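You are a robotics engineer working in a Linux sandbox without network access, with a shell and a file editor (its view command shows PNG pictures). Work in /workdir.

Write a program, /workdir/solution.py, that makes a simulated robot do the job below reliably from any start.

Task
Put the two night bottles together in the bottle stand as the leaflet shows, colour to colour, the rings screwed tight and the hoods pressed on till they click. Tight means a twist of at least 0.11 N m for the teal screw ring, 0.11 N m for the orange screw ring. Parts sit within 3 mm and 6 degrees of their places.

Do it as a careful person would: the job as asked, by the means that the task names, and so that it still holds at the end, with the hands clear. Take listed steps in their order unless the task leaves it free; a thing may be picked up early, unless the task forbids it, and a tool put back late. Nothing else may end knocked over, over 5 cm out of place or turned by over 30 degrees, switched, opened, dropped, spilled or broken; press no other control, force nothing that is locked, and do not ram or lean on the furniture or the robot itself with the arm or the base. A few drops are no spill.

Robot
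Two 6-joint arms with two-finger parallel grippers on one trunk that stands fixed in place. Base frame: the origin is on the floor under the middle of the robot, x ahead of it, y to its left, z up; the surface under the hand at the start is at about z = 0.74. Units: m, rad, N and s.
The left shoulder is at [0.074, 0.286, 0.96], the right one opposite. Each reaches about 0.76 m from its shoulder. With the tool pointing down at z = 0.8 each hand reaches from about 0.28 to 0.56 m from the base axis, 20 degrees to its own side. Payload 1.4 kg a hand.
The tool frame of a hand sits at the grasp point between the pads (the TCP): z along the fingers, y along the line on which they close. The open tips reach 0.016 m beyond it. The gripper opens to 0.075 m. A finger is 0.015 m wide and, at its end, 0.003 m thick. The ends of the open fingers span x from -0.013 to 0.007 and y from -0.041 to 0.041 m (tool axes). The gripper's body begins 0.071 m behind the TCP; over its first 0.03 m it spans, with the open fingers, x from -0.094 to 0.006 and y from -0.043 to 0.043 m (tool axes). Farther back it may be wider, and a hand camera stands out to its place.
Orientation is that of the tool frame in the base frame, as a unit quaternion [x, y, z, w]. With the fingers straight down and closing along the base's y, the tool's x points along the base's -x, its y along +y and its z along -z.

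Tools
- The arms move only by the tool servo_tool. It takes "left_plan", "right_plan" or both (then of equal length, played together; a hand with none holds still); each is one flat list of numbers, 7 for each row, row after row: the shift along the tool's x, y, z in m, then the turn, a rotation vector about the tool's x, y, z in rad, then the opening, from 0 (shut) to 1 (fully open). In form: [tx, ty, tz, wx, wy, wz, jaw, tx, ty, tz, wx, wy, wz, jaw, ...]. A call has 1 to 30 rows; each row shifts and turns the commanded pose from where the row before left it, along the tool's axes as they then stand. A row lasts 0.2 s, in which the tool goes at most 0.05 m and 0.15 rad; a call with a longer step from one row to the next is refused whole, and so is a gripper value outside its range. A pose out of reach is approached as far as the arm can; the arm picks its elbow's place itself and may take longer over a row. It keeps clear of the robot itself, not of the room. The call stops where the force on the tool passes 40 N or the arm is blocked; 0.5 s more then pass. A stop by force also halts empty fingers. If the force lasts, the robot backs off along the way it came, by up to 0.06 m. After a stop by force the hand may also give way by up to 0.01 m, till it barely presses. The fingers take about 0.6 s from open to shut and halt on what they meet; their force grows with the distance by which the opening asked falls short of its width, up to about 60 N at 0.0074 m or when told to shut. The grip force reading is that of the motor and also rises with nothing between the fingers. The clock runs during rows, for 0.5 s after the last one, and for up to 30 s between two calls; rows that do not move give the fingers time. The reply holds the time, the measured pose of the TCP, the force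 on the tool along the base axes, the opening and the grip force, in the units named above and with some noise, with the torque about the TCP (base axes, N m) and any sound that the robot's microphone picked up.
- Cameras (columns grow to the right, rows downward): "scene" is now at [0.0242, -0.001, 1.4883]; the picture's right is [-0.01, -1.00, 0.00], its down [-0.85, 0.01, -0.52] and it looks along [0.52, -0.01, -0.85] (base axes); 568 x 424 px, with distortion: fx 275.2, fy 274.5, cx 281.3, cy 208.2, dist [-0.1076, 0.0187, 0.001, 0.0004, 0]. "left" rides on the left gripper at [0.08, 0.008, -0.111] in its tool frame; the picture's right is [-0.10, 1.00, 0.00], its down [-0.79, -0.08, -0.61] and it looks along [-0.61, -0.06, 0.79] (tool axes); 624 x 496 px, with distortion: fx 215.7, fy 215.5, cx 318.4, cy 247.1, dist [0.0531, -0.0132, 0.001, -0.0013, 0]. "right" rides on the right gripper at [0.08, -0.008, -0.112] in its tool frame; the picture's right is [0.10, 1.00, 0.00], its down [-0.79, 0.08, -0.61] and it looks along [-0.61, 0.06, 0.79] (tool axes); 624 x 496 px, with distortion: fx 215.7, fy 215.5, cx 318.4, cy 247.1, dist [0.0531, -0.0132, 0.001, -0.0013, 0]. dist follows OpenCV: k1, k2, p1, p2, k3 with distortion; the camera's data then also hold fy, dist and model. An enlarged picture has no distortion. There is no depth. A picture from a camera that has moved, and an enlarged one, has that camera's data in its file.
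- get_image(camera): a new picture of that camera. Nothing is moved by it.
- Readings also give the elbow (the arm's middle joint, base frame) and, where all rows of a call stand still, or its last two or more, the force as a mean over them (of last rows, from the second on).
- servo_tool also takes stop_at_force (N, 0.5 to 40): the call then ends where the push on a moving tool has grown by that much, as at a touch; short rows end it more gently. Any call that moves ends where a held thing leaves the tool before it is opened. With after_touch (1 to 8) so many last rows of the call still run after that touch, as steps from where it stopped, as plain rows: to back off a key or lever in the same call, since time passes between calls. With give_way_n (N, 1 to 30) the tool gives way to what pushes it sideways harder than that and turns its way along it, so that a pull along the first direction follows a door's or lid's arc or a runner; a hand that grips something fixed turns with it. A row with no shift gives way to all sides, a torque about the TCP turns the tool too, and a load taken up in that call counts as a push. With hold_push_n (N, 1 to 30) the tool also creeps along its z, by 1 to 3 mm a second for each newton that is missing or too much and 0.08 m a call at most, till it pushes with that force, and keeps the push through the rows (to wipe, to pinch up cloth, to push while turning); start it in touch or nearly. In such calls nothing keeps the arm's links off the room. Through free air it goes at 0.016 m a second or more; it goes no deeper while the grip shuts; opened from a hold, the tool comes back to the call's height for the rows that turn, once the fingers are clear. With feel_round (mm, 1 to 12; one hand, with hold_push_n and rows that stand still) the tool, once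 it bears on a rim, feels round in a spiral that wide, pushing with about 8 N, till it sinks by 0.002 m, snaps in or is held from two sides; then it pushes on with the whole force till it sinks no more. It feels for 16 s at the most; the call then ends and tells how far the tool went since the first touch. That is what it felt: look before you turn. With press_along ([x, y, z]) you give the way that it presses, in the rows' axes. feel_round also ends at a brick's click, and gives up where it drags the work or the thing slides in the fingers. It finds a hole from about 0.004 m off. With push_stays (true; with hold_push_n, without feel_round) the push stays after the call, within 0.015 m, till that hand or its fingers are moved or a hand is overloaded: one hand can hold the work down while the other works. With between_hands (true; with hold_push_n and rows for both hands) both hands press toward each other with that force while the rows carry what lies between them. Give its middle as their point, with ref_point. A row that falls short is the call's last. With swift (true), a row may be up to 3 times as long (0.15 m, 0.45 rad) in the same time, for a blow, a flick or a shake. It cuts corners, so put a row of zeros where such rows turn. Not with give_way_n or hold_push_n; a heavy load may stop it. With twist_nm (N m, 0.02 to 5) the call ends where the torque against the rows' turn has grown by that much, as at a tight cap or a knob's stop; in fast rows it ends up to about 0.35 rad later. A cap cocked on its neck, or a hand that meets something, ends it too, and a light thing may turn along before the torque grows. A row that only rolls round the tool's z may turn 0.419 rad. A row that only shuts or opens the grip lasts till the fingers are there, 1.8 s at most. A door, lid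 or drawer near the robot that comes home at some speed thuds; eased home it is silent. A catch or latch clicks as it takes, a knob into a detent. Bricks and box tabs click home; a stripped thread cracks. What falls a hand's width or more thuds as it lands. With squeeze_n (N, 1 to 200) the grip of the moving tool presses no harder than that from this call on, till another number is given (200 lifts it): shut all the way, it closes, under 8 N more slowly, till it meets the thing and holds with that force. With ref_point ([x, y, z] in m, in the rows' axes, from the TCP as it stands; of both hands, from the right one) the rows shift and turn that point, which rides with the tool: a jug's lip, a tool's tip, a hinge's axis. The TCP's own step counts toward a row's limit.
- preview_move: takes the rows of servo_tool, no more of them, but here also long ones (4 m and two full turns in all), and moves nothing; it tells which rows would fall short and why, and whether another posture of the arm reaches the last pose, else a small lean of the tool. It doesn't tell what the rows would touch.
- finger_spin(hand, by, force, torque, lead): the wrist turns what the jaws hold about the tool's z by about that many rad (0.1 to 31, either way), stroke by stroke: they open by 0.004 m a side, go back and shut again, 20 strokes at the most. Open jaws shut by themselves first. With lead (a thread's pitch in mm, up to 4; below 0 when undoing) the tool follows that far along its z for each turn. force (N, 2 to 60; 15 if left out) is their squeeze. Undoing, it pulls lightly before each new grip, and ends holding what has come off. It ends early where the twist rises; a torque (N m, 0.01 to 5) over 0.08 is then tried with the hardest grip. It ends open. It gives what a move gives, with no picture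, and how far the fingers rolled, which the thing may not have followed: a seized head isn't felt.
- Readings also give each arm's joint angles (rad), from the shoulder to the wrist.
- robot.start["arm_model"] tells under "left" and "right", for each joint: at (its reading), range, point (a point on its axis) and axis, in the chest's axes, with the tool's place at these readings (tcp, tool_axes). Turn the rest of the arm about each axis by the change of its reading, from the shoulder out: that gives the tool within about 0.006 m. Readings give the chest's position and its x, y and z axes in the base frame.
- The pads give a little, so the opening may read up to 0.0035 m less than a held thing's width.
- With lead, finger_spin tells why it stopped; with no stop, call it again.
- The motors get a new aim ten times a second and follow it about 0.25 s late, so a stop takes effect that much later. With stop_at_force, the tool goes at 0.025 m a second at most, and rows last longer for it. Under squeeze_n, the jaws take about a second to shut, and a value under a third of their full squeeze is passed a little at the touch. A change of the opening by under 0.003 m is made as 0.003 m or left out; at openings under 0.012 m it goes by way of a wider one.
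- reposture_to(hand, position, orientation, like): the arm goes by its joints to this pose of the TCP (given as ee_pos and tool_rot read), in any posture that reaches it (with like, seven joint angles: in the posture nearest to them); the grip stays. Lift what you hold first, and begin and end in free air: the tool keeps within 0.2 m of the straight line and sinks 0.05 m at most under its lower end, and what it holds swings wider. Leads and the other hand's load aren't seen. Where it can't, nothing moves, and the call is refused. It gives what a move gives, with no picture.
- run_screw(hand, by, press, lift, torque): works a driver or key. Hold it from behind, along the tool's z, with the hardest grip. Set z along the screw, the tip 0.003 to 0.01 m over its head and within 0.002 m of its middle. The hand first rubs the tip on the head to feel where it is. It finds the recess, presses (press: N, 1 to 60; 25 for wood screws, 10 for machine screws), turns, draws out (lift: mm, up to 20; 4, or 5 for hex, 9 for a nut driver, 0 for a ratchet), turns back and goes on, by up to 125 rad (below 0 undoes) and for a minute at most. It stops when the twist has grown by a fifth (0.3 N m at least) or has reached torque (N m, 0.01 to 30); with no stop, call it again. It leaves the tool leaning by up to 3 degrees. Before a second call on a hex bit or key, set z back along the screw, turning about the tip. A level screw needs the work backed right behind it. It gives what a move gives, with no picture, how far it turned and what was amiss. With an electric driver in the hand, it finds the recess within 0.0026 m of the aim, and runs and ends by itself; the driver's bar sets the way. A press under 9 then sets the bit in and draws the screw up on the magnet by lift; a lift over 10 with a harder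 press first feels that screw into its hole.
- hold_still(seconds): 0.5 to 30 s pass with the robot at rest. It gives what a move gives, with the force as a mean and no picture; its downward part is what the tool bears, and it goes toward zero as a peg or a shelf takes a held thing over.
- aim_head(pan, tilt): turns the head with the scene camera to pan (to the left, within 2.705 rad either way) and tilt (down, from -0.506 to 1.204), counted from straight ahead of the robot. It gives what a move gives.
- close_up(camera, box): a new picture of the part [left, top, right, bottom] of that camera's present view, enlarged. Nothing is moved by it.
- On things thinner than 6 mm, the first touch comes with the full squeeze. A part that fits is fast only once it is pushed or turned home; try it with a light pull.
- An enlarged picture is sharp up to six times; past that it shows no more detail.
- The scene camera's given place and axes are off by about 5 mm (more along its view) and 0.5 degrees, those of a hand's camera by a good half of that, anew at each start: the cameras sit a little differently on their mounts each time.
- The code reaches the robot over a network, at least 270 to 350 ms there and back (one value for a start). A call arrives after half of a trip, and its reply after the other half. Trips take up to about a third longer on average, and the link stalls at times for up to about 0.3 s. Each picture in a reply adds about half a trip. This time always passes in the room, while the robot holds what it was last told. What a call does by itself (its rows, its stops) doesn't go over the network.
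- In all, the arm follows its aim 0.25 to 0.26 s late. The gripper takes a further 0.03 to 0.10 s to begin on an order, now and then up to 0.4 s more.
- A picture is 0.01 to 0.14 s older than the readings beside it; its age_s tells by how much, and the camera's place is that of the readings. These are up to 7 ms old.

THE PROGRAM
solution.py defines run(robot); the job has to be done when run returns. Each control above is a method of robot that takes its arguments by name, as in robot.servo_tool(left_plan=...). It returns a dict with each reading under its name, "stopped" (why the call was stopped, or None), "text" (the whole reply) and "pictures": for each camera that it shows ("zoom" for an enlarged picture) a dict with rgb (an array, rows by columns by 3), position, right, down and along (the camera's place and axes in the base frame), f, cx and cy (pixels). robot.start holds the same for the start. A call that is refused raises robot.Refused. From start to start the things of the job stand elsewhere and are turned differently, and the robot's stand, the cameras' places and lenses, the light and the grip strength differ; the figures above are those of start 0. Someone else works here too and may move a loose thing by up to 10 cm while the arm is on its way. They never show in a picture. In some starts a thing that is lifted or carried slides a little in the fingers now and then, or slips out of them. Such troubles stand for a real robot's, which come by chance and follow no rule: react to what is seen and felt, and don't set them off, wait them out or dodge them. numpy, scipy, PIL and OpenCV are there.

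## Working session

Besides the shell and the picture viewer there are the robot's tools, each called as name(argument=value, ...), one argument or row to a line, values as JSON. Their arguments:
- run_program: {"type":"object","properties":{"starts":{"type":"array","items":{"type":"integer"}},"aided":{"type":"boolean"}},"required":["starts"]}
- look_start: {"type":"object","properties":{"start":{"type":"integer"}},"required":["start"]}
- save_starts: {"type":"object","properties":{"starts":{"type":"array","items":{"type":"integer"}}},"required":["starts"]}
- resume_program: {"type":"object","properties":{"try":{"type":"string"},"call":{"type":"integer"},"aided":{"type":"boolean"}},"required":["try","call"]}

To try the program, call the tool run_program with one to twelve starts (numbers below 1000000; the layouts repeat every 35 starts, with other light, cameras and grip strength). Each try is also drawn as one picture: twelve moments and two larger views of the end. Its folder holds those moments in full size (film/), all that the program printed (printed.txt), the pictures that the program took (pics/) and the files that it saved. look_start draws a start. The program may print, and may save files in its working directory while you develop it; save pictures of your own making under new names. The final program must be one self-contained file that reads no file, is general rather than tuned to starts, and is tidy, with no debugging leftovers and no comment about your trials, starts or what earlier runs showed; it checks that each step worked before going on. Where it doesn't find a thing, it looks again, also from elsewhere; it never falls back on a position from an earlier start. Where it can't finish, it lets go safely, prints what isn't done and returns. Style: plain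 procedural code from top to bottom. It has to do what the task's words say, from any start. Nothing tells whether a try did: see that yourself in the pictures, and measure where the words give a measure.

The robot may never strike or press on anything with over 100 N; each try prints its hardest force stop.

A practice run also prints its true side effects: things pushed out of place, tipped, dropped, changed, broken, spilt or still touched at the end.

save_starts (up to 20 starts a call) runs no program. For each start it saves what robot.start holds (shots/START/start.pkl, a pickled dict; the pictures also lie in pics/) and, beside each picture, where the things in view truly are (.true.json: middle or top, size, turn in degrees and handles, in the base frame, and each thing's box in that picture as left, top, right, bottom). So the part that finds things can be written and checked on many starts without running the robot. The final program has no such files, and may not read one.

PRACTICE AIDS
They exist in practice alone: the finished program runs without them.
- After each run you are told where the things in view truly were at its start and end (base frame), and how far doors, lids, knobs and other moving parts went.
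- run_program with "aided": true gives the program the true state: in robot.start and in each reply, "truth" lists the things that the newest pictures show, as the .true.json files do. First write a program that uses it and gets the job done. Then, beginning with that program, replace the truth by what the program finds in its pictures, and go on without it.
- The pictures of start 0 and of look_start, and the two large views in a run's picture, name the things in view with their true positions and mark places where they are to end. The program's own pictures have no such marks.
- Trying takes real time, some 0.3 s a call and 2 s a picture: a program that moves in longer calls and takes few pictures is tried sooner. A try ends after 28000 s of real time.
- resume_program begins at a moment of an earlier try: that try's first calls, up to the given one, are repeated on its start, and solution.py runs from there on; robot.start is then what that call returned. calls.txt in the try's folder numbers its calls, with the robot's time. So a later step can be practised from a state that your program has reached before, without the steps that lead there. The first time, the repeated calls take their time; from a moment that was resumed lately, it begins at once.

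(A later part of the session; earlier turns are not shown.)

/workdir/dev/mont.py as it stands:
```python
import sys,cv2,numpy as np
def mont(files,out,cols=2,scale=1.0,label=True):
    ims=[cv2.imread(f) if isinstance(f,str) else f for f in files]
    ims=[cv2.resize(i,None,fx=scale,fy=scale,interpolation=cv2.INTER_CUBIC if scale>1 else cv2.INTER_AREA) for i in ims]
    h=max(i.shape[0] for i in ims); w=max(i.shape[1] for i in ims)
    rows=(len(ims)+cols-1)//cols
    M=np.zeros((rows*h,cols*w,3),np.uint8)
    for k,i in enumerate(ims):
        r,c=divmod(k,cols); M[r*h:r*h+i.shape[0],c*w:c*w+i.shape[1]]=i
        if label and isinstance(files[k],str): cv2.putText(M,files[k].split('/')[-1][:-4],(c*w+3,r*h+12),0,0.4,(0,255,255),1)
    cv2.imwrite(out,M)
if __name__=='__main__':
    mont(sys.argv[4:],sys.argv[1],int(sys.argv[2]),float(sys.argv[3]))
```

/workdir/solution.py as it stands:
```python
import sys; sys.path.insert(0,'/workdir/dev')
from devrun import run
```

run_program(
  starts=[113,114,115,118,120,121,122,123,124,125,126,127],
  aided=true,
)

```text
start 113: the program ran to its end; ended at 1473 s after 696 calls; force stops 0; side effects: none; picture: runs/034_start113/film.png
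truly, at the start (base frame, m): bottle stand middle [0.386, -0.058, 0.758], turned 68.0 degrees; teal wide bottle middle [0.547, 0.116, 0.79], turned 60.0 degrees; vent tube middle [0.451, 0.212, 0.779], turned -146.0 degrees; wide teat middle [0.533, 0.405, 0.759], turned 95.0 degrees; orange wide bottle middle [0.638, -0.264, 0.79], turned 96.0 degrees; vent tube middle [0.533, -0.042, 0.779], turned -116.0 degrees; wide teat middle [0.4, -0.374, 0.759], turned -103.0 degrees; teal screw ring middle [0.352, 0.173, 0.748], turned 26.0 degrees; teal bottle hood middle [0.546, 0.247, 0.767], turned -144.0 degrees; orange screw ring middle [0.331, -0.266, 0.748], turned 143.0 degrees; orange bottle hood middle [0.449, -0.231, 0.767], turned -89.0 degrees
truly, at the end (base frame, m): bottle stand middle [0.387, -0.058, 0.758], turned 67.0 degrees; teal wide bottle middle [0.36, -0.106, 0.802], turned 8.0 degrees; vent tube middle [0.403, -0.003, 0.825], turned 167.0 degrees; wide teat middle [0.403, -0.002, 0.873], turned 25.0 degrees; orange wide bottle middle [0.403, -0.004, 0.802], turned 125.0 degrees; vent tube middle [0.359, -0.106, 0.825], turned -128.0 degrees; teal screw ring middle [0.36, -0.106, 0.852], turned -107.0 degrees; teal bottle hood middle [0.36, -0.106, 0.874], turned 176.0 degrees; orange screw ring middle [0.403, -0.004, 0.852], turned -34.0 degrees; orange bottle hood middle [0.403, -0.004, 0.874], turned -59.0 degrees
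#696 Both bottles are put together.

start 114: the program ran to its end; ended at 1478 s after 703 calls; force stops 0; side effects: none; picture: runs/034_start114/film.png
truly, at the start (base frame, m): bottle stand middle [0.387, 0.049, 0.758], turned 8.0 degrees; teal wide bottle middle [0.534, 0.19, 0.79], turned -98.0 degrees; vent tube middle [0.259, 0.257, 0.775], turned -53.0 degrees; wide teat middle [0.57, 0.315, 0.759], turned 0.0 degrees; orange wide bottle middle [0.619, -0.114, 0.79], turned -83.0 degrees; vent tube middle [0.36, -0.093, 0.779], turned 154.0 degrees; wide teat middle [0.331, -0.191, 0.759], turned 8.0 degrees; teal screw ring middle [0.323, 0.315, 0.748], turned 40.0 degrees; teal bottle hood middle [0.308, 0.217, 0.767], turned -100.0 degrees; orange screw ring middle [0.527, -0.075, 0.748], turned 21.0 degrees; orange bottle hood middle [0.602, -0.228, 0.767], turned -123.0 degrees; tube holder middle [0.57, 0.05, 0.777], turned -90.0 degrees
truly, at the end (base frame, m): bottle stand middle [0.387, 0.049, 0.758], turned 8.0 degrees; teal wide bottle middle [0.331, 0.048, 0.802], turned -36.0 degrees; vent tube middle [0.443, 0.061, 0.825], turned -115.0 degrees; wide teat middle [0.443, 0.062, 0.873], turned -48.0 degrees; orange wide bottle middle [0.442, 0.062, 0.802], turned -83.0 degrees; vent tube middle [0.331, 0.048, 0.825], turned 145.0 degrees; teal screw ring middle [0.331, 0.048, 0.852], turned -107.0 degrees; teal bottle hood middle [0.331, 0.048, 0.874], turned -100.0 degrees; orange screw ring middle [0.442, 0.062, 0.852], turned -78.0 degrees; orange bottle hood middle [0.442, 0.062, 0.874], turned -94.0 degrees
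#703 Both bottles are put together.

start 115: the program ran to its end; ended at 1570 s after 738 calls; force stops 0; side effects: none; picture: runs/034_start115/film.png
truly, at the start (base frame, m): bottle stand middle [0.329, 0.048, 0.758], turned 174.0 degrees; teal wide bottle middle [0.518, 0.193, 0.79], turned 55.0 degrees; vent tube middle [0.386, -0.124, 0.779], turned 174.0 degrees; wide teat middle [0.612, 0.348, 0.759], turned 131.0 degrees; orange wide bottle middle [0.569, -0.112, 0.79], turned -149.0 degrees; vent tube middle [0.626, -0.202, 0.779], turned 175.0 degrees; wide teat middle [0.712, -0.2, 0.759], turned -147.0 degrees; teal screw ring middle [0.301, 0.201, 0.748], turned 6.0 degrees; teal bottle hood middle [0.524, 0.276, 0.767], turned 176.0 degrees; orange screw ring middle [0.469, -0.205, 0.748], turned 165.0 degrees; orange bottle hood middle [0.45, -0.304, 0.767], turned 176.0 degrees; tube holder middle [0.57, 0.05, 0.777], turned -90.0 degrees
truly, at the end (base frame, m): bottle stand middle [0.33, 0.048, 0.758], turned 174.0 degrees; teal wide bottle middle [0.386, 0.036, 0.802], turned 9.0 degrees; wide teat middle [0.385, 0.035, 0.873], turned 76.0 degrees; orange wide bottle middle [0.274, 0.05, 0.802], turned -129.0 degrees; vent tube middle [0.385, 0.035, 0.825], turned -164.0 degrees; teal screw ring middle [0.386, 0.036, 0.852], turned 171.0 degrees; teal bottle hood middle [0.386, 0.036, 0.874], turned 138.0 degrees; orange screw ring middle [0.274, 0.05, 0.852], turned 97.0 degrees; orange bottle hood middle [0.274, 0.05, 0.874], turned -124.0 degrees
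#605 the teal hood is not where it should be
#738 Both bottles are put together.

start 118: the program ran to its end; ended at 1430 s after 683 calls; force stops 0; side effects: none; picture: runs/034_start118/film.png
truly, at the start (base frame, m): bottle stand middle [0.398, -0.116, 0.758], turned 180.0 degrees; teal wide bottle middle [0.395, 0.076, 0.79], turned -65.0 degrees; vent tube middle [0.614, -0.154, 0.779], turned -119.0 degrees; wide teat middle [0.443, 0.192, 0.759], turned -134.0 degrees; orange wide bottle middle [0.591, -0.26, 0.79], turned 173.0 degrees; vent tube middle [0.489, -0.027, 0.779], turned 180.0 degrees; wide teat middle [0.407, -0.021, 0.759], turned -47.0 degrees; teal screw ring middle [0.44, 0.334, 0.748], turned -95.0 degrees; teal bottle hood middle [0.604, 0.298, 0.767], turned -166.0 degrees; orange screw ring middle [0.583, -0.421, 0.748], turned -19.0 degrees; orange bottle hood middle [0.492, -0.224, 0.767], turned -55.0 degrees; tube holder middle [0.57, -0.05, 0.777], turned -90.0 degrees
truly, at the end (base frame, m): bottle stand middle [0.398, -0.116, 0.758], turned 179.0 degrees; teal wide bottle middle [0.455, -0.124, 0.802], turned -118.0 degrees; vent tube middle [0.455, -0.123, 0.825], turned -149.0 degrees; wide teat middle [0.341, -0.121, 0.873], turned 162.0 degrees; orange wide bottle middle [0.341, -0.121, 0.802], turned -169.0 degrees; vent tube middle [0.342, -0.121, 0.825], turned 155.0 degrees; teal screw ring middle [0.455, -0.124, 0.852], turned 91.0 degrees; teal bottle hood middle [0.455, -0.124, 0.874], turned 144.0 degrees; orange screw ring middle [0.341, -0.121, 0.852], turned -91.0 degrees; orange bottle hood middle [0.341, -0.121, 0.874], turned -5.0 degrees
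#683 Both bottles are put together.

start 120: the program ran to its end; ended at 1617 s after 763 calls; force stops 0; side effects: none; picture: runs/034_start120/film.png
truly, at the start (base frame, m): bottle stand middle [0.511, 0.097, 0.758], turned -91.0 degrees; teal wide bottle middle [0.373, 0.337, 0.79], turned 5.0 degrees; vent tube middle [0.558, 0.302, 0.779], turned 151.0 degrees; wide teat middle [0.435, 0.251, 0.759], turned 151.0 degrees; orange wide bottle middle [0.619, -0.089, 0.79], turned -179.0 degrees; vent tube middle [0.409, 0.157, 0.779], turned -51.0 degrees; wide teat middle [0.419, -0.225, 0.759], turned -145.0 degrees; teal screw ring middle [0.378, 0.066, 0.748], turned -56.0 degrees; teal bottle hood middle [0.716, 0.383, 0.767], turned -43.0 degrees; orange screw ring middle [0.394, -0.052, 0.748], turned 149.0 degrees; orange bottle hood middle [0.597, -0.19, 0.767], turned 22.0 degrees; tube holder middle [0.62, 0.1, 0.777], turned -90.0 degrees
truly, at the end (base frame, m): bottle stand middle [0.512, 0.097, 0.758], turned -91.0 degrees; teal wide bottle middle [0.521, 0.153, 0.802], turned -140.0 degrees; vent tube middle [0.516, 0.042, 0.825], turned 95.0 degrees; orange wide bottle middle [0.517, 0.042, 0.802], turned -177.0 degrees; vent tube middle [0.521, 0.153, 0.825], turned -64.0 degrees; wide teat middle [0.516, 0.042, 0.873], turned -140.0 degrees; teal screw ring middle [0.521, 0.153, 0.852], turned 140.0 degrees; teal bottle hood middle [0.521, 0.153, 0.874], turned -63.0 degrees; orange screw ring middle [0.517, 0.042, 0.852], turned 59.0 degrees; orange bottle hood middle [0.517, 0.042, 0.874], turned 53.0 degrees
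#240 the teal teat is not where it should be
#763 Both bottles are put together.

start 121: the program ran to its end; ended at 1629 s after 755 calls; force stops 0; side effects: none; picture: runs/034_start121/film.png
truly, at the start (base frame, m): bottle stand middle [0.489, -0.048, 0.758], turned -12.0 degrees; teal wide bottle middle [0.691, 0.105, 0.79], turned -114.0 degrees; vent tube middle [0.572, 0.208, 0.779], turned 162.0 degrees; wide teat middle [0.52, 0.087, 0.759], turned -5.0 degrees; orange wide bottle middle [0.619, -0.219, 0.79], turned 60.0 degrees; vent tube middle [0.564, -0.337, 0.779], turned 18.0 degrees; wide teat middle [0.496, -0.227, 0.759], turned 167.0 degrees; teal screw ring middle [0.41, 0.085, 0.748], turned -71.0 degrees; teal bottle hood middle [0.631, 0.331, 0.767], turned -34.0 degrees; orange screw ring middle [0.561, -0.329, 0.748], turned -21.0 degrees; orange bottle hood middle [0.394, -0.245, 0.767], turned -63.0 degrees
truly, at the end (base frame, m): bottle stand middle [0.489, -0.048, 0.758], turned -12.0 degrees; teal wide bottle middle [0.435, -0.03, 0.802], turned -178.0 degrees; vent tube middle [0.436, -0.029, 0.825], turned 112.0 degrees; orange wide bottle middle [0.544, -0.053, 0.802], turned 52.0 degrees; vent tube middle [0.544, -0.053, 0.825], turned 37.0 degrees; wide teat middle [0.543, -0.054, 0.873], turned 169.0 degrees; teal screw ring middle [0.435, -0.03, 0.852], turned 164.0 degrees; teal bottle hood middle [0.435, -0.03, 0.874], turned -71.0 degrees; orange screw ring middle [0.544, -0.053, 0.852], turned -97.0 degrees; orange bottle hood middle [0.544, -0.053, 0.874], turned -43.0 degrees
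#755 Both bottles are put together.

start 122: the program ran to its end; ended at 1570 s after 738 calls; force stops 0; side effects: none; picture: runs/034_start122/film.png
truly, at the start (base frame, m): bottle stand middle [0.518, 0.042, 0.758], turned -89.0 degrees; teal wide bottle middle [0.601, 0.223, 0.79], turned 95.0 degrees; vent tube middle [0.405, -0.002, 0.779], turned -66.0 degrees; wide teat middle [0.358, 0.146, 0.759], turned 69.0 degrees; orange wide bottle middle [0.644, -0.153, 0.79], turned 39.0 degrees; vent tube middle [0.468, -0.275, 0.779], turned 62.0 degrees; wide teat middle [0.399, -0.095, 0.759], turned 119.0 degrees; teal screw ring middle [0.411, 0.359, 0.748], turned -69.0 degrees; teal bottle hood middle [0.559, 0.341, 0.767], turned -169.0 degrees; orange screw ring middle [0.534, -0.17, 0.748], turned 165.0 degrees; orange bottle hood middle [0.572, -0.291, 0.767], turned 95.0 degrees; tube holder middle [0.62, 0.05, 0.777], turned -90.0 degrees
truly, at the end (base frame, m): bottle stand middle [0.52, 0.043, 0.758], turned -89.0 degrees; teal wide bottle middle [0.526, 0.1, 0.802], turned 66.0 degrees; vent tube middle [0.527, 0.101, 0.825], turned -77.0 degrees; orange wide bottle middle [0.526, -0.012, 0.802], turned 42.0 degrees; vent tube middle [0.527, -0.012, 0.825], turned 76.0 degrees; wide teat middle [0.527, -0.012, 0.873], turned 103.0 degrees; teal screw ring middle [0.526, 0.1, 0.852], turned 154.0 degrees; teal bottle hood middle [0.526, 0.1, 0.874], turned 172.0 degrees; orange screw ring middle [0.526, -0.012, 0.852], turned 66.0 degrees; orange bottle hood middle [0.526, -0.012, 0.874], turned 123.0 degrees
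#738 Both bottles are put together.

start 123: the program ran to its end; ended at 1355 s after 654 calls; force stops 0; side effects: none; picture: runs/034_start123/film.png
truly, at the start (base frame, m): bottle stand middle [0.377, 0.006, 0.758], turned -146.0 degrees; teal wide bottle middle [0.595, 0.14, 0.79], turned 55.0 degrees; vent tube middle [0.35, -0.168, 0.779], turned 46.0 degrees; wide teat middle [0.516, 0.175, 0.759], turned 170.0 degrees; orange wide bottle middle [0.566, -0.147, 0.79], turned -116.0 degrees; vent tube middle [0.657, -0.262, 0.779], turned -43.0 degrees; wide teat middle [0.469, -0.312, 0.759], turned 78.0 degrees; teal screw ring middle [0.388, 0.279, 0.748], turned 36.0 degrees; teal bottle hood middle [0.57, 0.285, 0.767], turned -54.0 degrees; orange screw ring middle [0.548, -0.237, 0.748], turned 76.0 degrees; orange bottle hood middle [0.467, -0.17, 0.767], turned -87.0 degrees; tube holder middle [0.57, 0.0, 0.777], turned -90.0 degrees
truly, at the end (base frame, m): bottle stand middle [0.377, 0.007, 0.758], turned -146.0 degrees; teal wide bottle middle [0.427, 0.033, 0.802], turned 18.0 degrees; vent tube middle [0.332, -0.03, 0.825], turned 53.0 degrees; orange wide bottle middle [0.333, -0.029, 0.802], turned -100.0 degrees; vent tube middle [0.428, 0.034, 0.825], turned -16.0 degrees; wide teat middle [0.332, -0.029, 0.873], turned 111.0 degrees; teal screw ring middle [0.427, 0.033, 0.852], turned 1.0 degrees; teal bottle hood middle [0.427, 0.033, 0.874], turned -94.0 degrees; orange screw ring middle [0.333, -0.029, 0.852], turned 21.0 degrees; orange bottle hood middle [0.333, -0.029, 0.874], turned -57.0 degrees
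#654 Both bottles are put together.

start 124: the program ran to its end; ended at 1380 s after 665 calls; force stops 0; side effects: none; picture: runs/034_start124/film.png
truly, at the start (base frame, m): bottle stand middle [0.404, 0.012, 0.758], turned 98.0 degrees; teal wide bottle middle [0.553, 0.338, 0.79], turned 7.0 degrees; vent tube middle [0.646, 0.031, 0.754], turned 36.0 degrees; wide teat middle [0.424, 0.349, 0.759], turned 139.0 degrees; orange wide bottle middle [0.629, -0.105, 0.79], turned -88.0 degrees; vent tube middle [0.359, -0.152, 0.779], turned 19.0 degrees; wide teat middle [0.522, -0.059, 0.759], turned 160.0 degrees; teal screw ring middle [0.323, 0.3, 0.748], turned -116.0 degrees; teal bottle hood middle [0.51, 0.225, 0.767], turned 44.0 degrees; orange screw ring middle [0.452, -0.274, 0.748], turned -78.0 degrees; orange bottle hood middle [0.455, -0.184, 0.767], turned -86.0 degrees; tube holder middle [0.576, 0.103, 0.777], turned -98.0 degrees
truly, at the end (base frame, m): bottle stand middle [0.404, 0.012, 0.758], turned 98.0 degrees; teal wide bottle middle [0.407, -0.043, 0.802], turned -35.0 degrees; vent tube middle [0.389, 0.067, 0.825], turned 134.0 degrees; wide teat middle [0.389, 0.067, 0.873], turned 22.0 degrees; orange wide bottle middle [0.39, 0.067, 0.802], turned -73.0 degrees; vent tube middle [0.408, -0.043, 0.825], turned 12.0 degrees; teal screw ring middle [0.407, -0.043, 0.852], turned 56.0 degrees; teal bottle hood middle [0.407, -0.043, 0.874], turned 3.0 degrees; orange screw ring middle [0.39, 0.067, 0.852], turned -139.0 degrees; orange bottle hood middle [0.39, 0.067, 0.874], turned -57.0 degrees
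#665 Both bottles are put together.

start 125: the program ran to its end; ended at 1180 s after 599 calls; force stops 0; side effects: none; picture: runs/034_start125/film.png
truly, at the start (base frame, m): bottle stand middle [0.364, 0.185, 0.758], turned -180.0 degrees; teal wide bottle middle [0.598, 0.268, 0.79], turned -65.0 degrees; vent tube middle [0.403, 0.077, 0.779], turned -64.0 degrees; wide teat middle [0.381, 0.411, 0.759], turned 87.0 degrees; orange wide bottle middle [0.473, -0.049, 0.79], turned -111.0 degrees; vent tube middle [0.402, 0.285, 0.779], turned 109.0 degrees; wide teat middle [0.309, -0.017, 0.759], turned -39.0 degrees; teal screw ring middle [0.64, 0.49, 0.748], turned -101.0 degrees; teal bottle hood middle [0.482, 0.305, 0.767], turned -78.0 degrees; orange screw ring middle [0.603, -0.08, 0.748], turned 111.0 degrees; orange bottle hood middle [0.568, -0.236, 0.767], turned 26.0 degrees; tube holder middle [0.57, 0.15, 0.777], turned -90.0 degrees
truly, at the end (base frame, m): bottle stand middle [0.364, 0.185, 0.758], turned -180.0 degrees; teal wide bottle middle [0.42, 0.18, 0.802], turned -100.0 degrees; vent tube middle [0.42, 0.18, 0.825], turned -69.0 degrees; wide teat middle [0.307, 0.179, 0.873], turned 38.0 degrees; orange wide bottle middle [0.307, 0.179, 0.802], turned -136.0 degrees; vent tube middle [0.307, 0.18, 0.825], turned 79.0 degrees; wide teat middle [0.419, 0.18, 0.873], turned -22.0 degrees; teal screw ring middle [0.42, 0.18, 0.852], turned 113.0 degrees; teal bottle hood middle [0.482, 0.305, 0.767], turned -78.0 degrees; orange screw ring middle [0.308, -0.004, 0.748], turned 166.0 degrees; orange bottle hood middle [0.568, -0.236, 0.767], turned 26.0 degrees
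#60 no longer in the same place: orange bottle
#427 no longer in the same place: teal socket, orange socket
#443 the left hand does not get through
#459 the left hand does not get through
#475 the left hand does not get through
#495 the stand is not to be seen
#509 the left hand does not get through
#525 the left hand does not get through
#541 the left hand does not get through
#559 the stand is not to be seen
#575 the stand is not to be seen
#599 Not done: orange ring, teal hood, orange hood

start 126: the program ran to its end; ended at 1476 s after 692 calls; force stops 0; side effects: none; picture: runs/034_start126/film.png
truly, at the start (base frame, m): bottle stand middle [0.304, -0.018, 0.758], turned -90.0 degrees; teal wide bottle middle [0.349, 0.162, 0.79], turned -172.0 degrees; vent tube middle [0.389, 0.35, 0.779], turned -153.0 degrees; wide teat middle [0.519, 0.239, 0.759], turned 66.0 degrees; orange wide bottle middle [0.501, -0.153, 0.79], turned -65.0 degrees; vent tube middle [0.567, 0.144, 0.779], turned 112.0 degrees; wide teat middle [0.539, -0.026, 0.759], turned 178.0 degrees; teal screw ring middle [0.446, 0.437, 0.748], turned -98.0 degrees; teal bottle hood middle [0.605, 0.27, 0.767], turned 156.0 degrees; orange screw ring middle [0.311, -0.245, 0.748], turned -14.0 degrees; orange bottle hood middle [0.611, -0.298, 0.767], turned 0.0 degrees; tube holder middle [0.521, 0.112, 0.777], turned -81.0 degrees
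truly, at the end (base frame, m): bottle stand middle [0.304, -0.018, 0.758], turned -90.0 degrees; teal wide bottle middle [0.311, 0.039, 0.802], turned 144.0 degrees; vent tube middle [0.31, 0.038, 0.825], turned 121.0 degrees; orange wide bottle middle [0.31, -0.074, 0.802], turned -47.0 degrees; vent tube middle [0.309, -0.074, 0.825], turned 58.0 degrees; wide teat middle [0.31, -0.074, 0.873], turned -170.0 degrees; teal screw ring middle [0.311, 0.039, 0.852], turned 87.0 degrees; teal bottle hood middle [0.311, 0.039, 0.874], turned 96.0 degrees; orange screw ring middle [0.31, -0.074, 0.852], turned -78.0 degrees; orange bottle hood middle [0.31, -0.074, 0.874], turned 59.0 degrees
#71 no longer in the same place: orange bottle
#150 the teal tube slipped out of the left hand
#692 Both bottles are put together.

start 127: the program ran to its end; ended at 1416 s after 678 calls; force stops 0; side effects: none; picture: runs/034_start127/film.png
truly, at the start (base frame, m): bottle stand middle [0.406, 0.069, 0.758], turned 179.0 degrees; teal wide bottle middle [0.544, 0.405, 0.79], turned 59.0 degrees; vent tube middle [0.658, 0.136, 0.779], turned -56.0 degrees; wide teat middle [0.401, 0.194, 0.759], turned -47.0 degrees; orange wide bottle middle [0.432, -0.195, 0.79], turned -123.0 degrees; vent tube middle [0.569, -0.108, 0.754], turned 93.0 degrees; wide teat middle [0.574, 0.114, 0.759], turned -16.0 degrees; teal screw ring middle [0.426, 0.317, 0.748], turned 90.0 degrees; teal bottle hood middle [0.582, 0.242, 0.767], turned -103.0 degrees; orange screw ring middle [0.476, -0.076, 0.748], turned 163.0 degrees; orange bottle hood middle [0.518, -0.267, 0.767], turned -2.0 degrees
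truly, at the end (base frame, m): bottle stand middle [0.406, 0.069, 0.758], turned 179.0 degrees; teal wide bottle middle [0.464, 0.062, 0.802], turned 2.0 degrees; vent tube middle [0.351, 0.063, 0.825], turned -105.0 degrees; wide teat middle [0.35, 0.062, 0.873], turned -95.0 degrees; orange wide bottle middle [0.35, 0.063, 0.802], turned -109.0 degrees; vent tube middle [0.465, 0.062, 0.825], turned -152.0 degrees; teal screw ring middle [0.464, 0.062, 0.852], turned 60.0 degrees; teal bottle hood middle [0.464, 0.062, 0.874], turned -124.0 degrees; orange screw ring middle [0.35, 0.063, 0.852], turned 77.0 degrees; orange bottle hood middle [0.35, 0.063, 0.874], turned 47.0 degrees
#678 Both bottles are put together.
```

```bash
cd /workdir; grep -n "" runs/034_start125/log.txt | awk -F'[#: ]' '$3>=395 && $3<=500' | cut -d: -f2- | cut -c1-260
```

```text
#395   bear -10 [414.6, 177.2, 851.8] F [-3.2, 0.6, 9.2] T [-0.03, 0.05, 0.06] o 0.0544/36.8
#397   unloaded [414.6, 177.1, 852.9] F [-3.9, 1.3, 1.0] T [-0.03, -0.01, 0.04] o 0.0544/36.1
#398   jaws 75.0 F [-3.6, 1.2, 0.4] T [0.0, -0.01, 0.06] o 0.075/0.1
#399   rise F [2.2, -0.5, -1.4] T [-0.03, 0.04, 0.03] o 0.075/0.0
#401  look True teal ring tsoc:0.92/3 tbot:0.56/6 ttea:0.47/0 trin:0.84/3 | tsoc:0.89/1 tbot:0.58/0 ttea:0.55/6 trin:0.75/4 x [0.0, 0.3, 90.0] [0.0, 0.0] true [420, 180, 852] t0 est-true [-7.1, -0.1, -1.0]
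#402   rise F [0.8, 0.1, -2.3] T [-0.05, -0.04, 0.03] o 0.075/0.0
#402 CHECKPOINT next orange ring t 801.8 cpu 57
#402 pick orange ring right ring lean 36 az 20 cost 1.8 open 72.3
#403  travel right [250.0, -500.0, 1000.0] miss [-1.1, 0.7, -3.9] F [3.2, -2.5, 1.8] T [0.05, -0.07, 0.01] o 0.0721/0.1
#405  travel left [250.0, 500.0, 1000.0] miss [-1.2, 0.1, 1.0] F [2.5, 2.8, 1.2] T [0.01, -0.06, -0.06] o 0.075/0.1
#406  travel right [591.0, -79.0, 874.8] miss [3.2, 4.3, -0.1] F [-7.1, -2.9, -0.4] T [-0.04, 0.06, 0.06] o 0.0721/0.0
#407  check right orin:0.70/0 tsle:0.53/2 osle:0.77/0 missing []
#412   appr 0 True miss [-0.1, 0.7, 0.4] rot 0.5 F [-0.3, 0.6, 1.7] T [-0.03, 0.05, -0.02] o 0.0721/0.1
#413  look True orange ring orin:0.77/0 x  [0.1, 0.0] true [603, -80, 748] t0 est-true [-7.6, 1.2, 0.7]
#415   appr 22.0 True miss [-0.2, 0.5, -0.7] rot 0.3 F [-4.6, -1.9, 1.9] T [-0.03, 0.09, -0.04] o 0.0721/0.0
#416  look True orange ring orin:0.77/0 x  [0.1, 0.0] true [603, -80, 748] t0 est-true [-7.7, 1.2, 0.6]
#419   appr 8.0 True miss [0.4, -0.2, 0.6] rot 0.2 F [-6.2, -2.7, 1.6] T [0.01, 0.05, -0.07] o 0.0721/0.1
#420  look True orange ring orin:0.83/0 x  [0.2, 0.0] true [603, -80, 748] t0 est-true [-7.7, 1.4, 0.6]
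#423   appr 0 True miss [0.4, 0.6, 0.2] rot 0.2 F [0.2, 0.1, 2.0] T [-0.02, 0.06, -0.04] o 0.0721/0.0
#424   jaws 0 F [-2.0, -1.1, 2.2] T [0.03, 0.06, 0.01] o 0.0503/12.2
#425   rise F [0.7, 0.2, -2.6] T [0.0, -0.04, 0.02] o 0.0503/11.9
#425 seat orange ring cost 0.9
#426  travel right [302.5, 173.4, 932.4] miss [-1.8, 3.7, 4.7] F [3.3, 5.1, 0.7] T [-0.08, 0.01, -0.03] o 0.0503/12.7
#427  check right otea:0.68/1 ttea:0.40/12 trin:0.66/10 obot:0.52/2 tbot:0.82/9 osoc:0.20/4! tsoc:0.74/3 osle:0.61/6 thoo:0.67/1 missing ['teal socket', 'orange socket']
#427 PRINT no longer in the same place: teal socket, orange socket
#428   unload from [304.7, 167.3, 923.0] F [3.0, 4.4, 1.0] T [-0.07, 0.04, -0.07] o 0.0503/12.1
#428   unloaded [304.7, 167.3, 923.0] F [3.0, 4.4, 1.0] T [-0.07, 0.04, -0.07] o 0.0503/12.1
#430 CHECKPOINT next orange ring t 864.4 cpu 58
#432  travel right [250.0, -500.0, 1000.0] miss [0.6, 0.9, -2.1] F [3.5, -2.6, 1.3] T [-0.01, 0.0, -0.05] o 0.0502/11.2
#436  check scene tsle:0.80/1 thoo:0.63/1 osle:0.83/1 missing ['teal socket', 'orange socket']
#436  check scene tsle:0.79/1 thoo:0.61/1 osle:0.84/1 ohoo:0.81/1 missing ['teal socket', 'orange socket']
#436  check scene ohoo:0.83/1 missing ['teal socket', 'orange socket']
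#436  search scene missing ['teal socket', 'orange socket']
#437  travel left [330.0, 420.0, 970.0] miss [2.2, 0.3, -1.4] F [0.7, 0.1, 0.5] T [0.01, 0.06, 0.04] o 0.075/0.0
#438  search left missing ['teal socket', 'orange socket']
#439  travel left [400.0, 200.0, 970.0] miss [-0.1, 1.7, -0.9] F [-5.0, 1.2, -1.8] T [-0.07, 0.0, -0.07] o 0.075/0.1
#440  search left missing ['teal socket', 'orange socket']
#443 PRINT the left hand does not get through
#444   unload from [248.7, -500.8, 1002.3] F [1.8, -0.9, 0.3] T [0.01, -0.03, -0.03] o 0.0502/11.3
#444   unloaded [248.7, -500.8, 1002.3] F [1.8, -0.9, 0.3] T [0.01, -0.03, -0.03] o 0.0502/11.3
#446 CHECKPOINT next orange ring t 893.3 cpu 59
#448  travel left [250.0, 500.0, 1000.0] miss [1.2, 0.1, 0.4] F [2.7, 2.4, 1.5] T [-0.02, 0.06, 0.06] o 0.075/0.0
#452  check scene tsle:0.77/1 thoo:0.63/1 osle:0.83/1 missing ['teal socket', 'orange socket']
#452  check scene tsle:0.82/1 thoo:0.61/1 osle:0.83/1 ohoo:0.80/0 missing ['teal socket', 'orange socket']
#452  check scene ohoo:0.80/0 missing ['teal socket', 'orange socket']
#452  search scene missing ['teal socket', 'orange socket']
#453  travel left [330.0, 420.0, 970.0] miss [2.2, -0.3, 1.0] F [2.8, 1.5, 0.7] T [0.0, 0.05, 0.04] o 0.075/0.2
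#454  search left missing ['teal socket', 'orange socket']
#455  travel left [400.0, 200.0, 970.0] miss [-0.5, 1.1, -2.0] F [-4.9, 1.2, -2.1] T [-0.04, -0.04, -0.06] o 0.075/0.1
#456  search left missing ['teal socket', 'orange socket']
#459 PRINT the left hand does not get through
#460   unload from [248.3, -500.8, 1002.7] F [0.6, -0.2, -0.4] T [0.01, -0.05, -0.07] o 0.0502/11.1
#460   unloaded [248.3, -500.8, 1002.7] F [0.6, -0.2, -0.4] T [0.01, -0.05, -0.07] o 0.0502/11.1
#462 CHECKPOINT next orange ring t 921.7 cpu 61
#464  travel left [250.0, 500.0, 1000.0] miss [2.1, 0.1, -0.4] F [2.9, 2.8, 1.6] T [0.01, 0.02, 0.05] o 0.075/0.1
#468  check scene tsle:0.78/0 thoo:0.63/1 osle:0.83/1 missing ['teal socket', 'orange socket']
#468  check scene tsle:0.80/0 thoo:0.61/1 osle:0.82/1 ohoo:0.82/0 missing ['teal socket', 'orange socket']
#468  check scene ohoo:0.83/0 missing ['teal socket', 'orange socket']
#468  search scene missing ['teal socket', 'orange socket']
#469  travel left [330.0, 420.0, 970.0] miss [2.3, -0.7, -1.0] F [2.3, 0.6, 1.3] T [0.02, 0.06, 0.05] o 0.075/0.1
#470  search left missing ['teal socket', 'orange socket']
#471  travel left [400.0, 200.0, 970.0] miss [-1.4, 1.4, 0.1] F [-1.3, 0.1, -0.2] T [-0.05, -0.04, -0.03] o 0.075/0.0
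#472  search left missing ['teal socket', 'orange socket']
#475 PRINT the left hand does not get through
#476   unload from [248.1, -500.9, 1003.2] F [0.6, -0.1, -0.2] T [0.02, -0.08, -0.03] o 0.0502/10.9
#476   unloaded [248.1, -500.9, 1003.2] F [0.6, -0.1, -0.2] T [0.02, -0.08, -0.03] o 0.0502/10.9
#478 CHECKPOINT next orange ring t 949.8 cpu 62
#480  travel left [250.0, 500.0, 1000.0] miss [0.7, 0.9, -0.1] F [2.8, 2.6, 1.3] T [0.03, 0.07, 0.04] o 0.075/0.0
#484  check scene tsle:0.82/1 thoo:0.63/0 osle:0.83/1 missing ['teal socket', 'orange socket']
#484  check scene tsle:0.80/0 thoo:0.62/1 osle:0.82/1 ohoo:0.79/0 missing ['teal socket', 'orange socket']
#484  check scene ohoo:0.78/0 missing ['teal socket', 'orange socket']
#484   found teal socket [414.4, 179.5, 758.0] tilt 0 
#484  search scene missing ['orange socket']
#485  travel left [330.0, 420.0, 970.0] miss [1.7, -0.6, -1.4] F [2.2, 0.9, 1.4] T [0.03, 0.06, 0.03] o 0.075/0.1
#486  search left missing ['orange socket']
#487  travel left [400.0, 200.0, 970.0] miss [-1.0, 1.3, -0.9] F [-4.8, 1.4, -2.0] T [-0.01, -0.06, -0.04] o 0.075/0.0
#488  search left missing ['orange socket']
#491  travel left [400.0, 0.0, 970.0] miss [-20.5, 19.6, 2.9] F [4.2, -3.6, 0.6] T [-0.18, -0.14, -0.03] o 0.075/0.1
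#492  search left missing ['orange socket']
#493  travel left [300.0, 100.0, 970.0] miss [0.2, -1.6, 0.8] F [3.4, -2.1, 1.5] T [0.03, -0.03, 0.05] o 0.075/0.2
#494  search left missing ['orange socket']
#495  travel left [250.0, 500.0, 1000.0] miss [-1.5, 0.9, 1.1] F [-0.2, -0.1, -0.7] T [0.02, -0.07, 0.08] o 0.075/0.0
#495 PRINT the stand is not to be seen
#496   unload from [248.0, -500.9, 1003.2] F [0.0, 0.2, 0.0] T [0.05, -0.02, -0.01] o 0.0502/11.1
#496   unloaded [248.0, -500.9, 1003.2] F [0.0, 0.2, 0.0] T [0.05, -0.02, -0.01] o 0.0502/11.1
#498 CHECKPOINT next orange ring t 988.0 cpu 63
```

View /workdir/runs/034_start125/film.png

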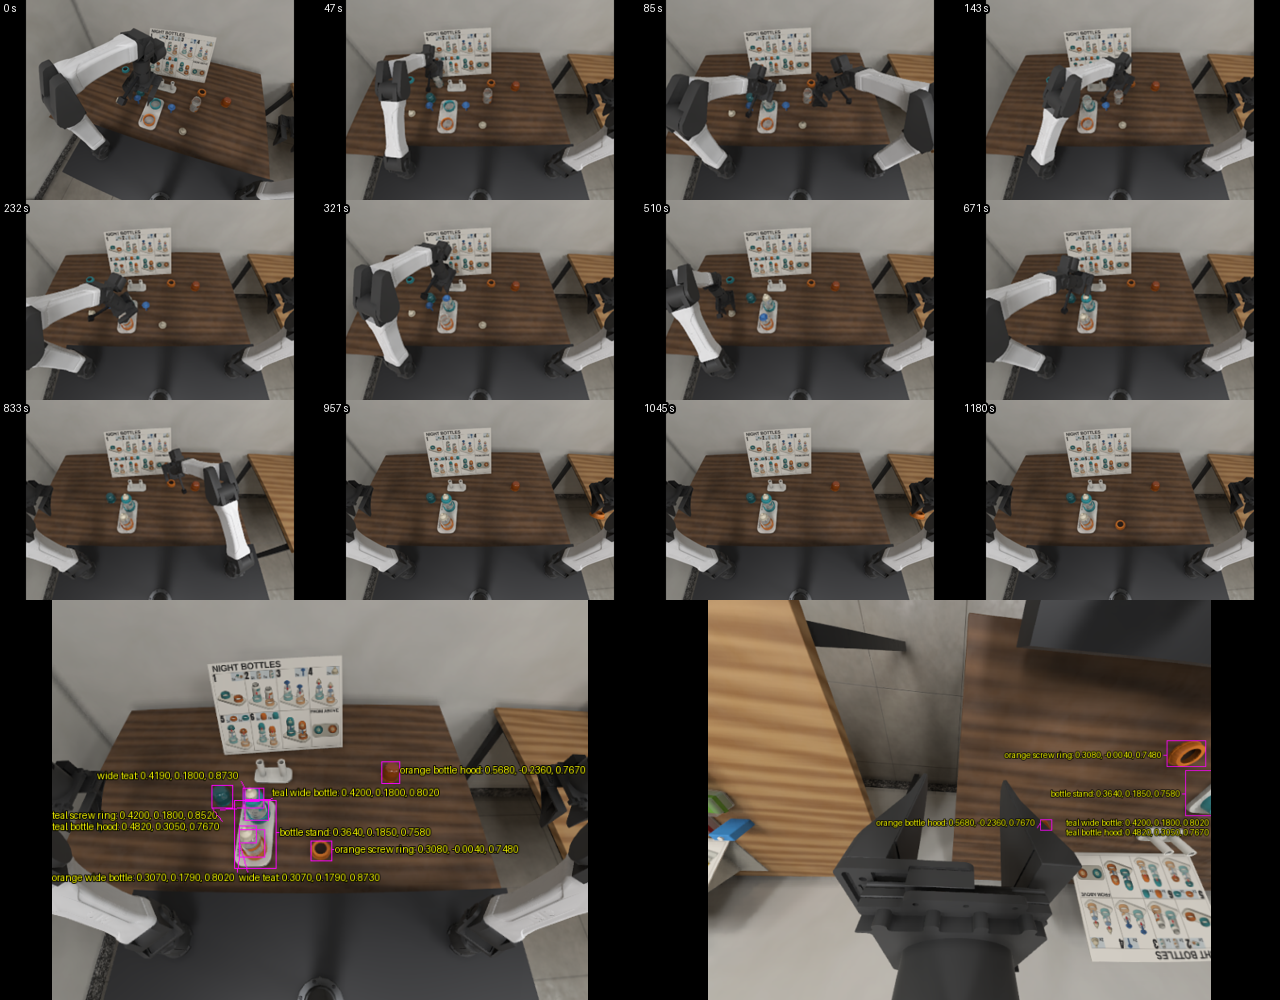

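```bash
cd /workdir; cp dev/solution_033.py solution.py; grep -A32 -E "^#(441|442|443) " runs/034_start125/texts.txt | grep -vE "^(right|chest|head|time|left_(ft|open|grip))" | cut -c1-330 | head -50; python dev/mont.py v/a.png 2 1.0 runs/034_start125/o427.jpg runs/034_start125/o434.jpg
```

```text
#441 servo_tool {'left_plan': (14, [-0.1071, -0.1908, 0.0273, 0.0799, -0.0697, 0.3948], 1.0)}
left_ee_pos: [0.4234, -0.0274, 0.9755]
left_tool_rot: [0.34, 0.929, -0.068, 0.127]
left_mean force: [-4.98, 4.23, -2.7]
left_joint angles: [0.719, 0.932, 0.0, 0.468, 1.456, 1.536, 0.024]
left_elbow: [0.2338, 0.147, 1.1169]
left joints allow a turn about the tool's z of: [2.094, -2.094]

#442 reposture_to {'hand': 'left', 'position': [0.4234, -0.0274, 0.9755], 'like': [0.719, 0.932, 0.0, 0.468, 1.456, 1.536, 0.024], 'orientation': [0.34010306684624797, 0.9292816150004835, -0.06802061336924961, 0.12703849849845145]}
left_ee_pos: [0.421, -0.026, 0.9738]
left_tool_rot: [0.34, 0.93, -0.066, 0.122]
left_joint angles: [0.721, 0.923, 0.0, 0.49, 1.452, 1.536, 0.024]
left_elbow: [0.233, 0.1479, 1.1189]

#443 servo_tool {'left_plan': (5, [0.0126, 0.0016, -0.0004, -0.0068, 0.0569, -0.012], 1.0)}
left_ee_pos: [0.422, -0.026, 0.9701]
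left_tool_rot: [0.339, 0.931, -0.065, 0.119]
left_mean force: [2.5, -2.45, -0.66]
left_joint angles: [0.719, 0.937, 0.0, 0.478, 1.457, 1.536, 0.024]
left_elbow: [0.235, 0.1471, 1.1161]
left joints allow a turn about the tool's z of: [2.094, -2.094]

#444 servo_tool {'left_plan': (3, [0.0, 0.0, 0.0, 0.0, 0.0, 0.0], 1.0)}
left_ee_pos: [0.422, -0.026, 0.9702]
left_tool_rot: [0.339, 0.931, -0.065, 0.119]
left_mean force: [4.81, -4.57, 0.32][ WARN:0@0.011] global loadsave.cpp:275 findDecoder imread_('runs/034_start125/o434.jpg'): can't open/read file: check file path/integrity
Traceback (most recent call last):
  File "/workdir/dev/mont.py", line 13, in <module>
    mont(sys.argv[4:],sys.argv[1],int(sys.argv[2]),float(sys.argv[3]))
    ~~~~^^^^^^^^^^^^^^^^^^^^^^^^^^^^^^^^^^^^^^^^^^^^^^^^^^^^^^^^^^^^^^
  File "/workdir/dev/mont.py", line 4, in mont
    ims=[cv2.resize(i,None,fx=scale,fy=scale,interpolation=cv2.INTER_CUBIC if scale>1 else cv2.INTER_AREA) for i in ims]
         ~~~~~~~~~~^^^^^^^^^^^^^^^^^^^^^^^^^^^^^^^^^^^^^^^^^^^^^^^^^^^^^^^^^^^^^^^^^^^^^^^^^^^^^^^^^^^^^^^
cv2.error: OpenCV(4.12.0) /io/opencv/modules/imgproc/src/resize.cpp:4208: error: (-215:Assertion failed) !ssize.empty() in function 'resize'
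```

View /workdir/v/a.png

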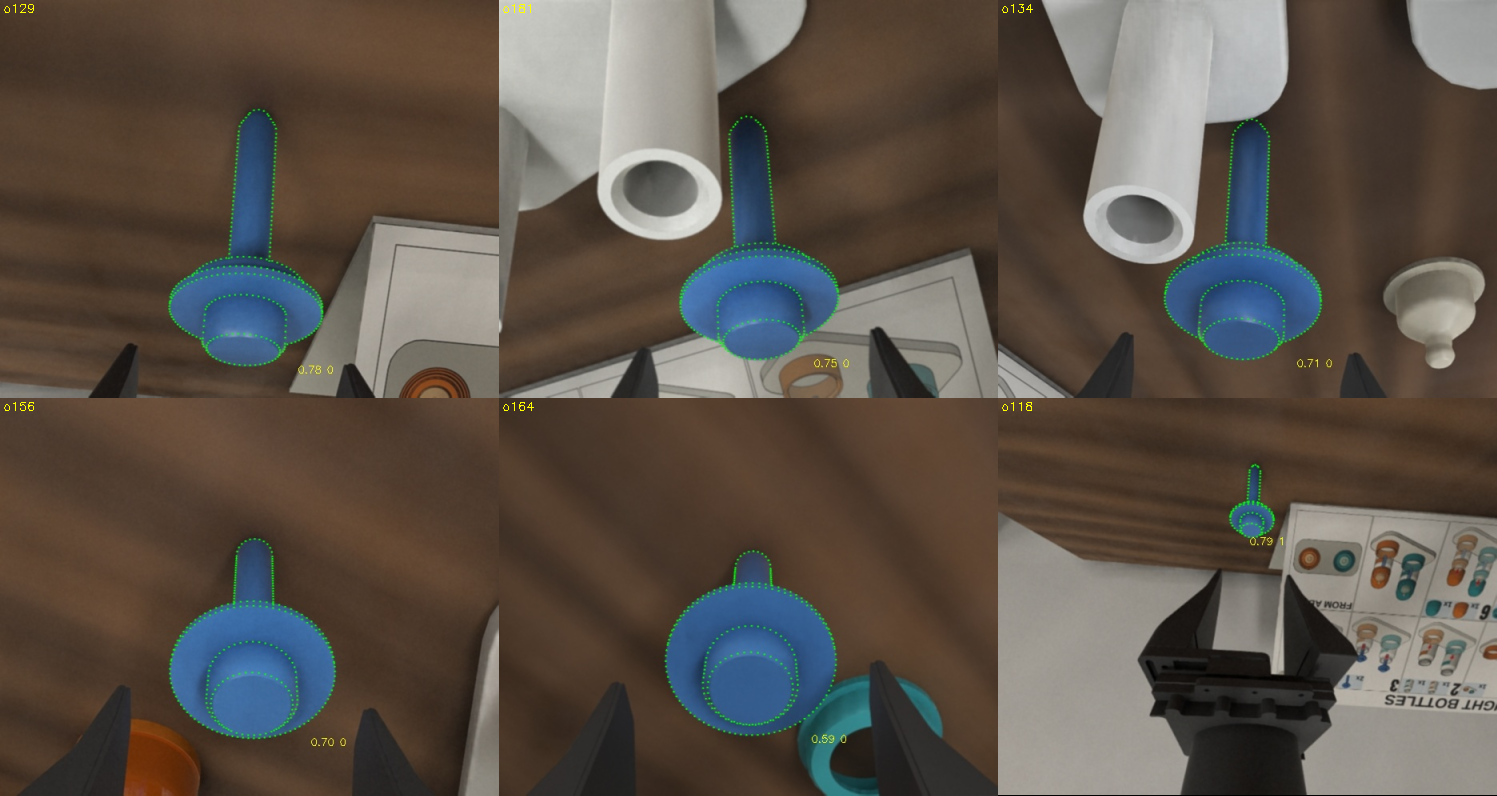

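```bash
cd /workdir; ls runs/034_start125/o42* runs/034_start125/o43*; python dev/mont.py v/s125.png 2 1.2 runs/034_start125/o427.jpg $(ls runs/034_start125/o43*.jpg | head -1)
```

```text
runs/034_start125/o420.jpg
runs/034_start125/o427.jpg
runs/034_start125/o436.jpg
```

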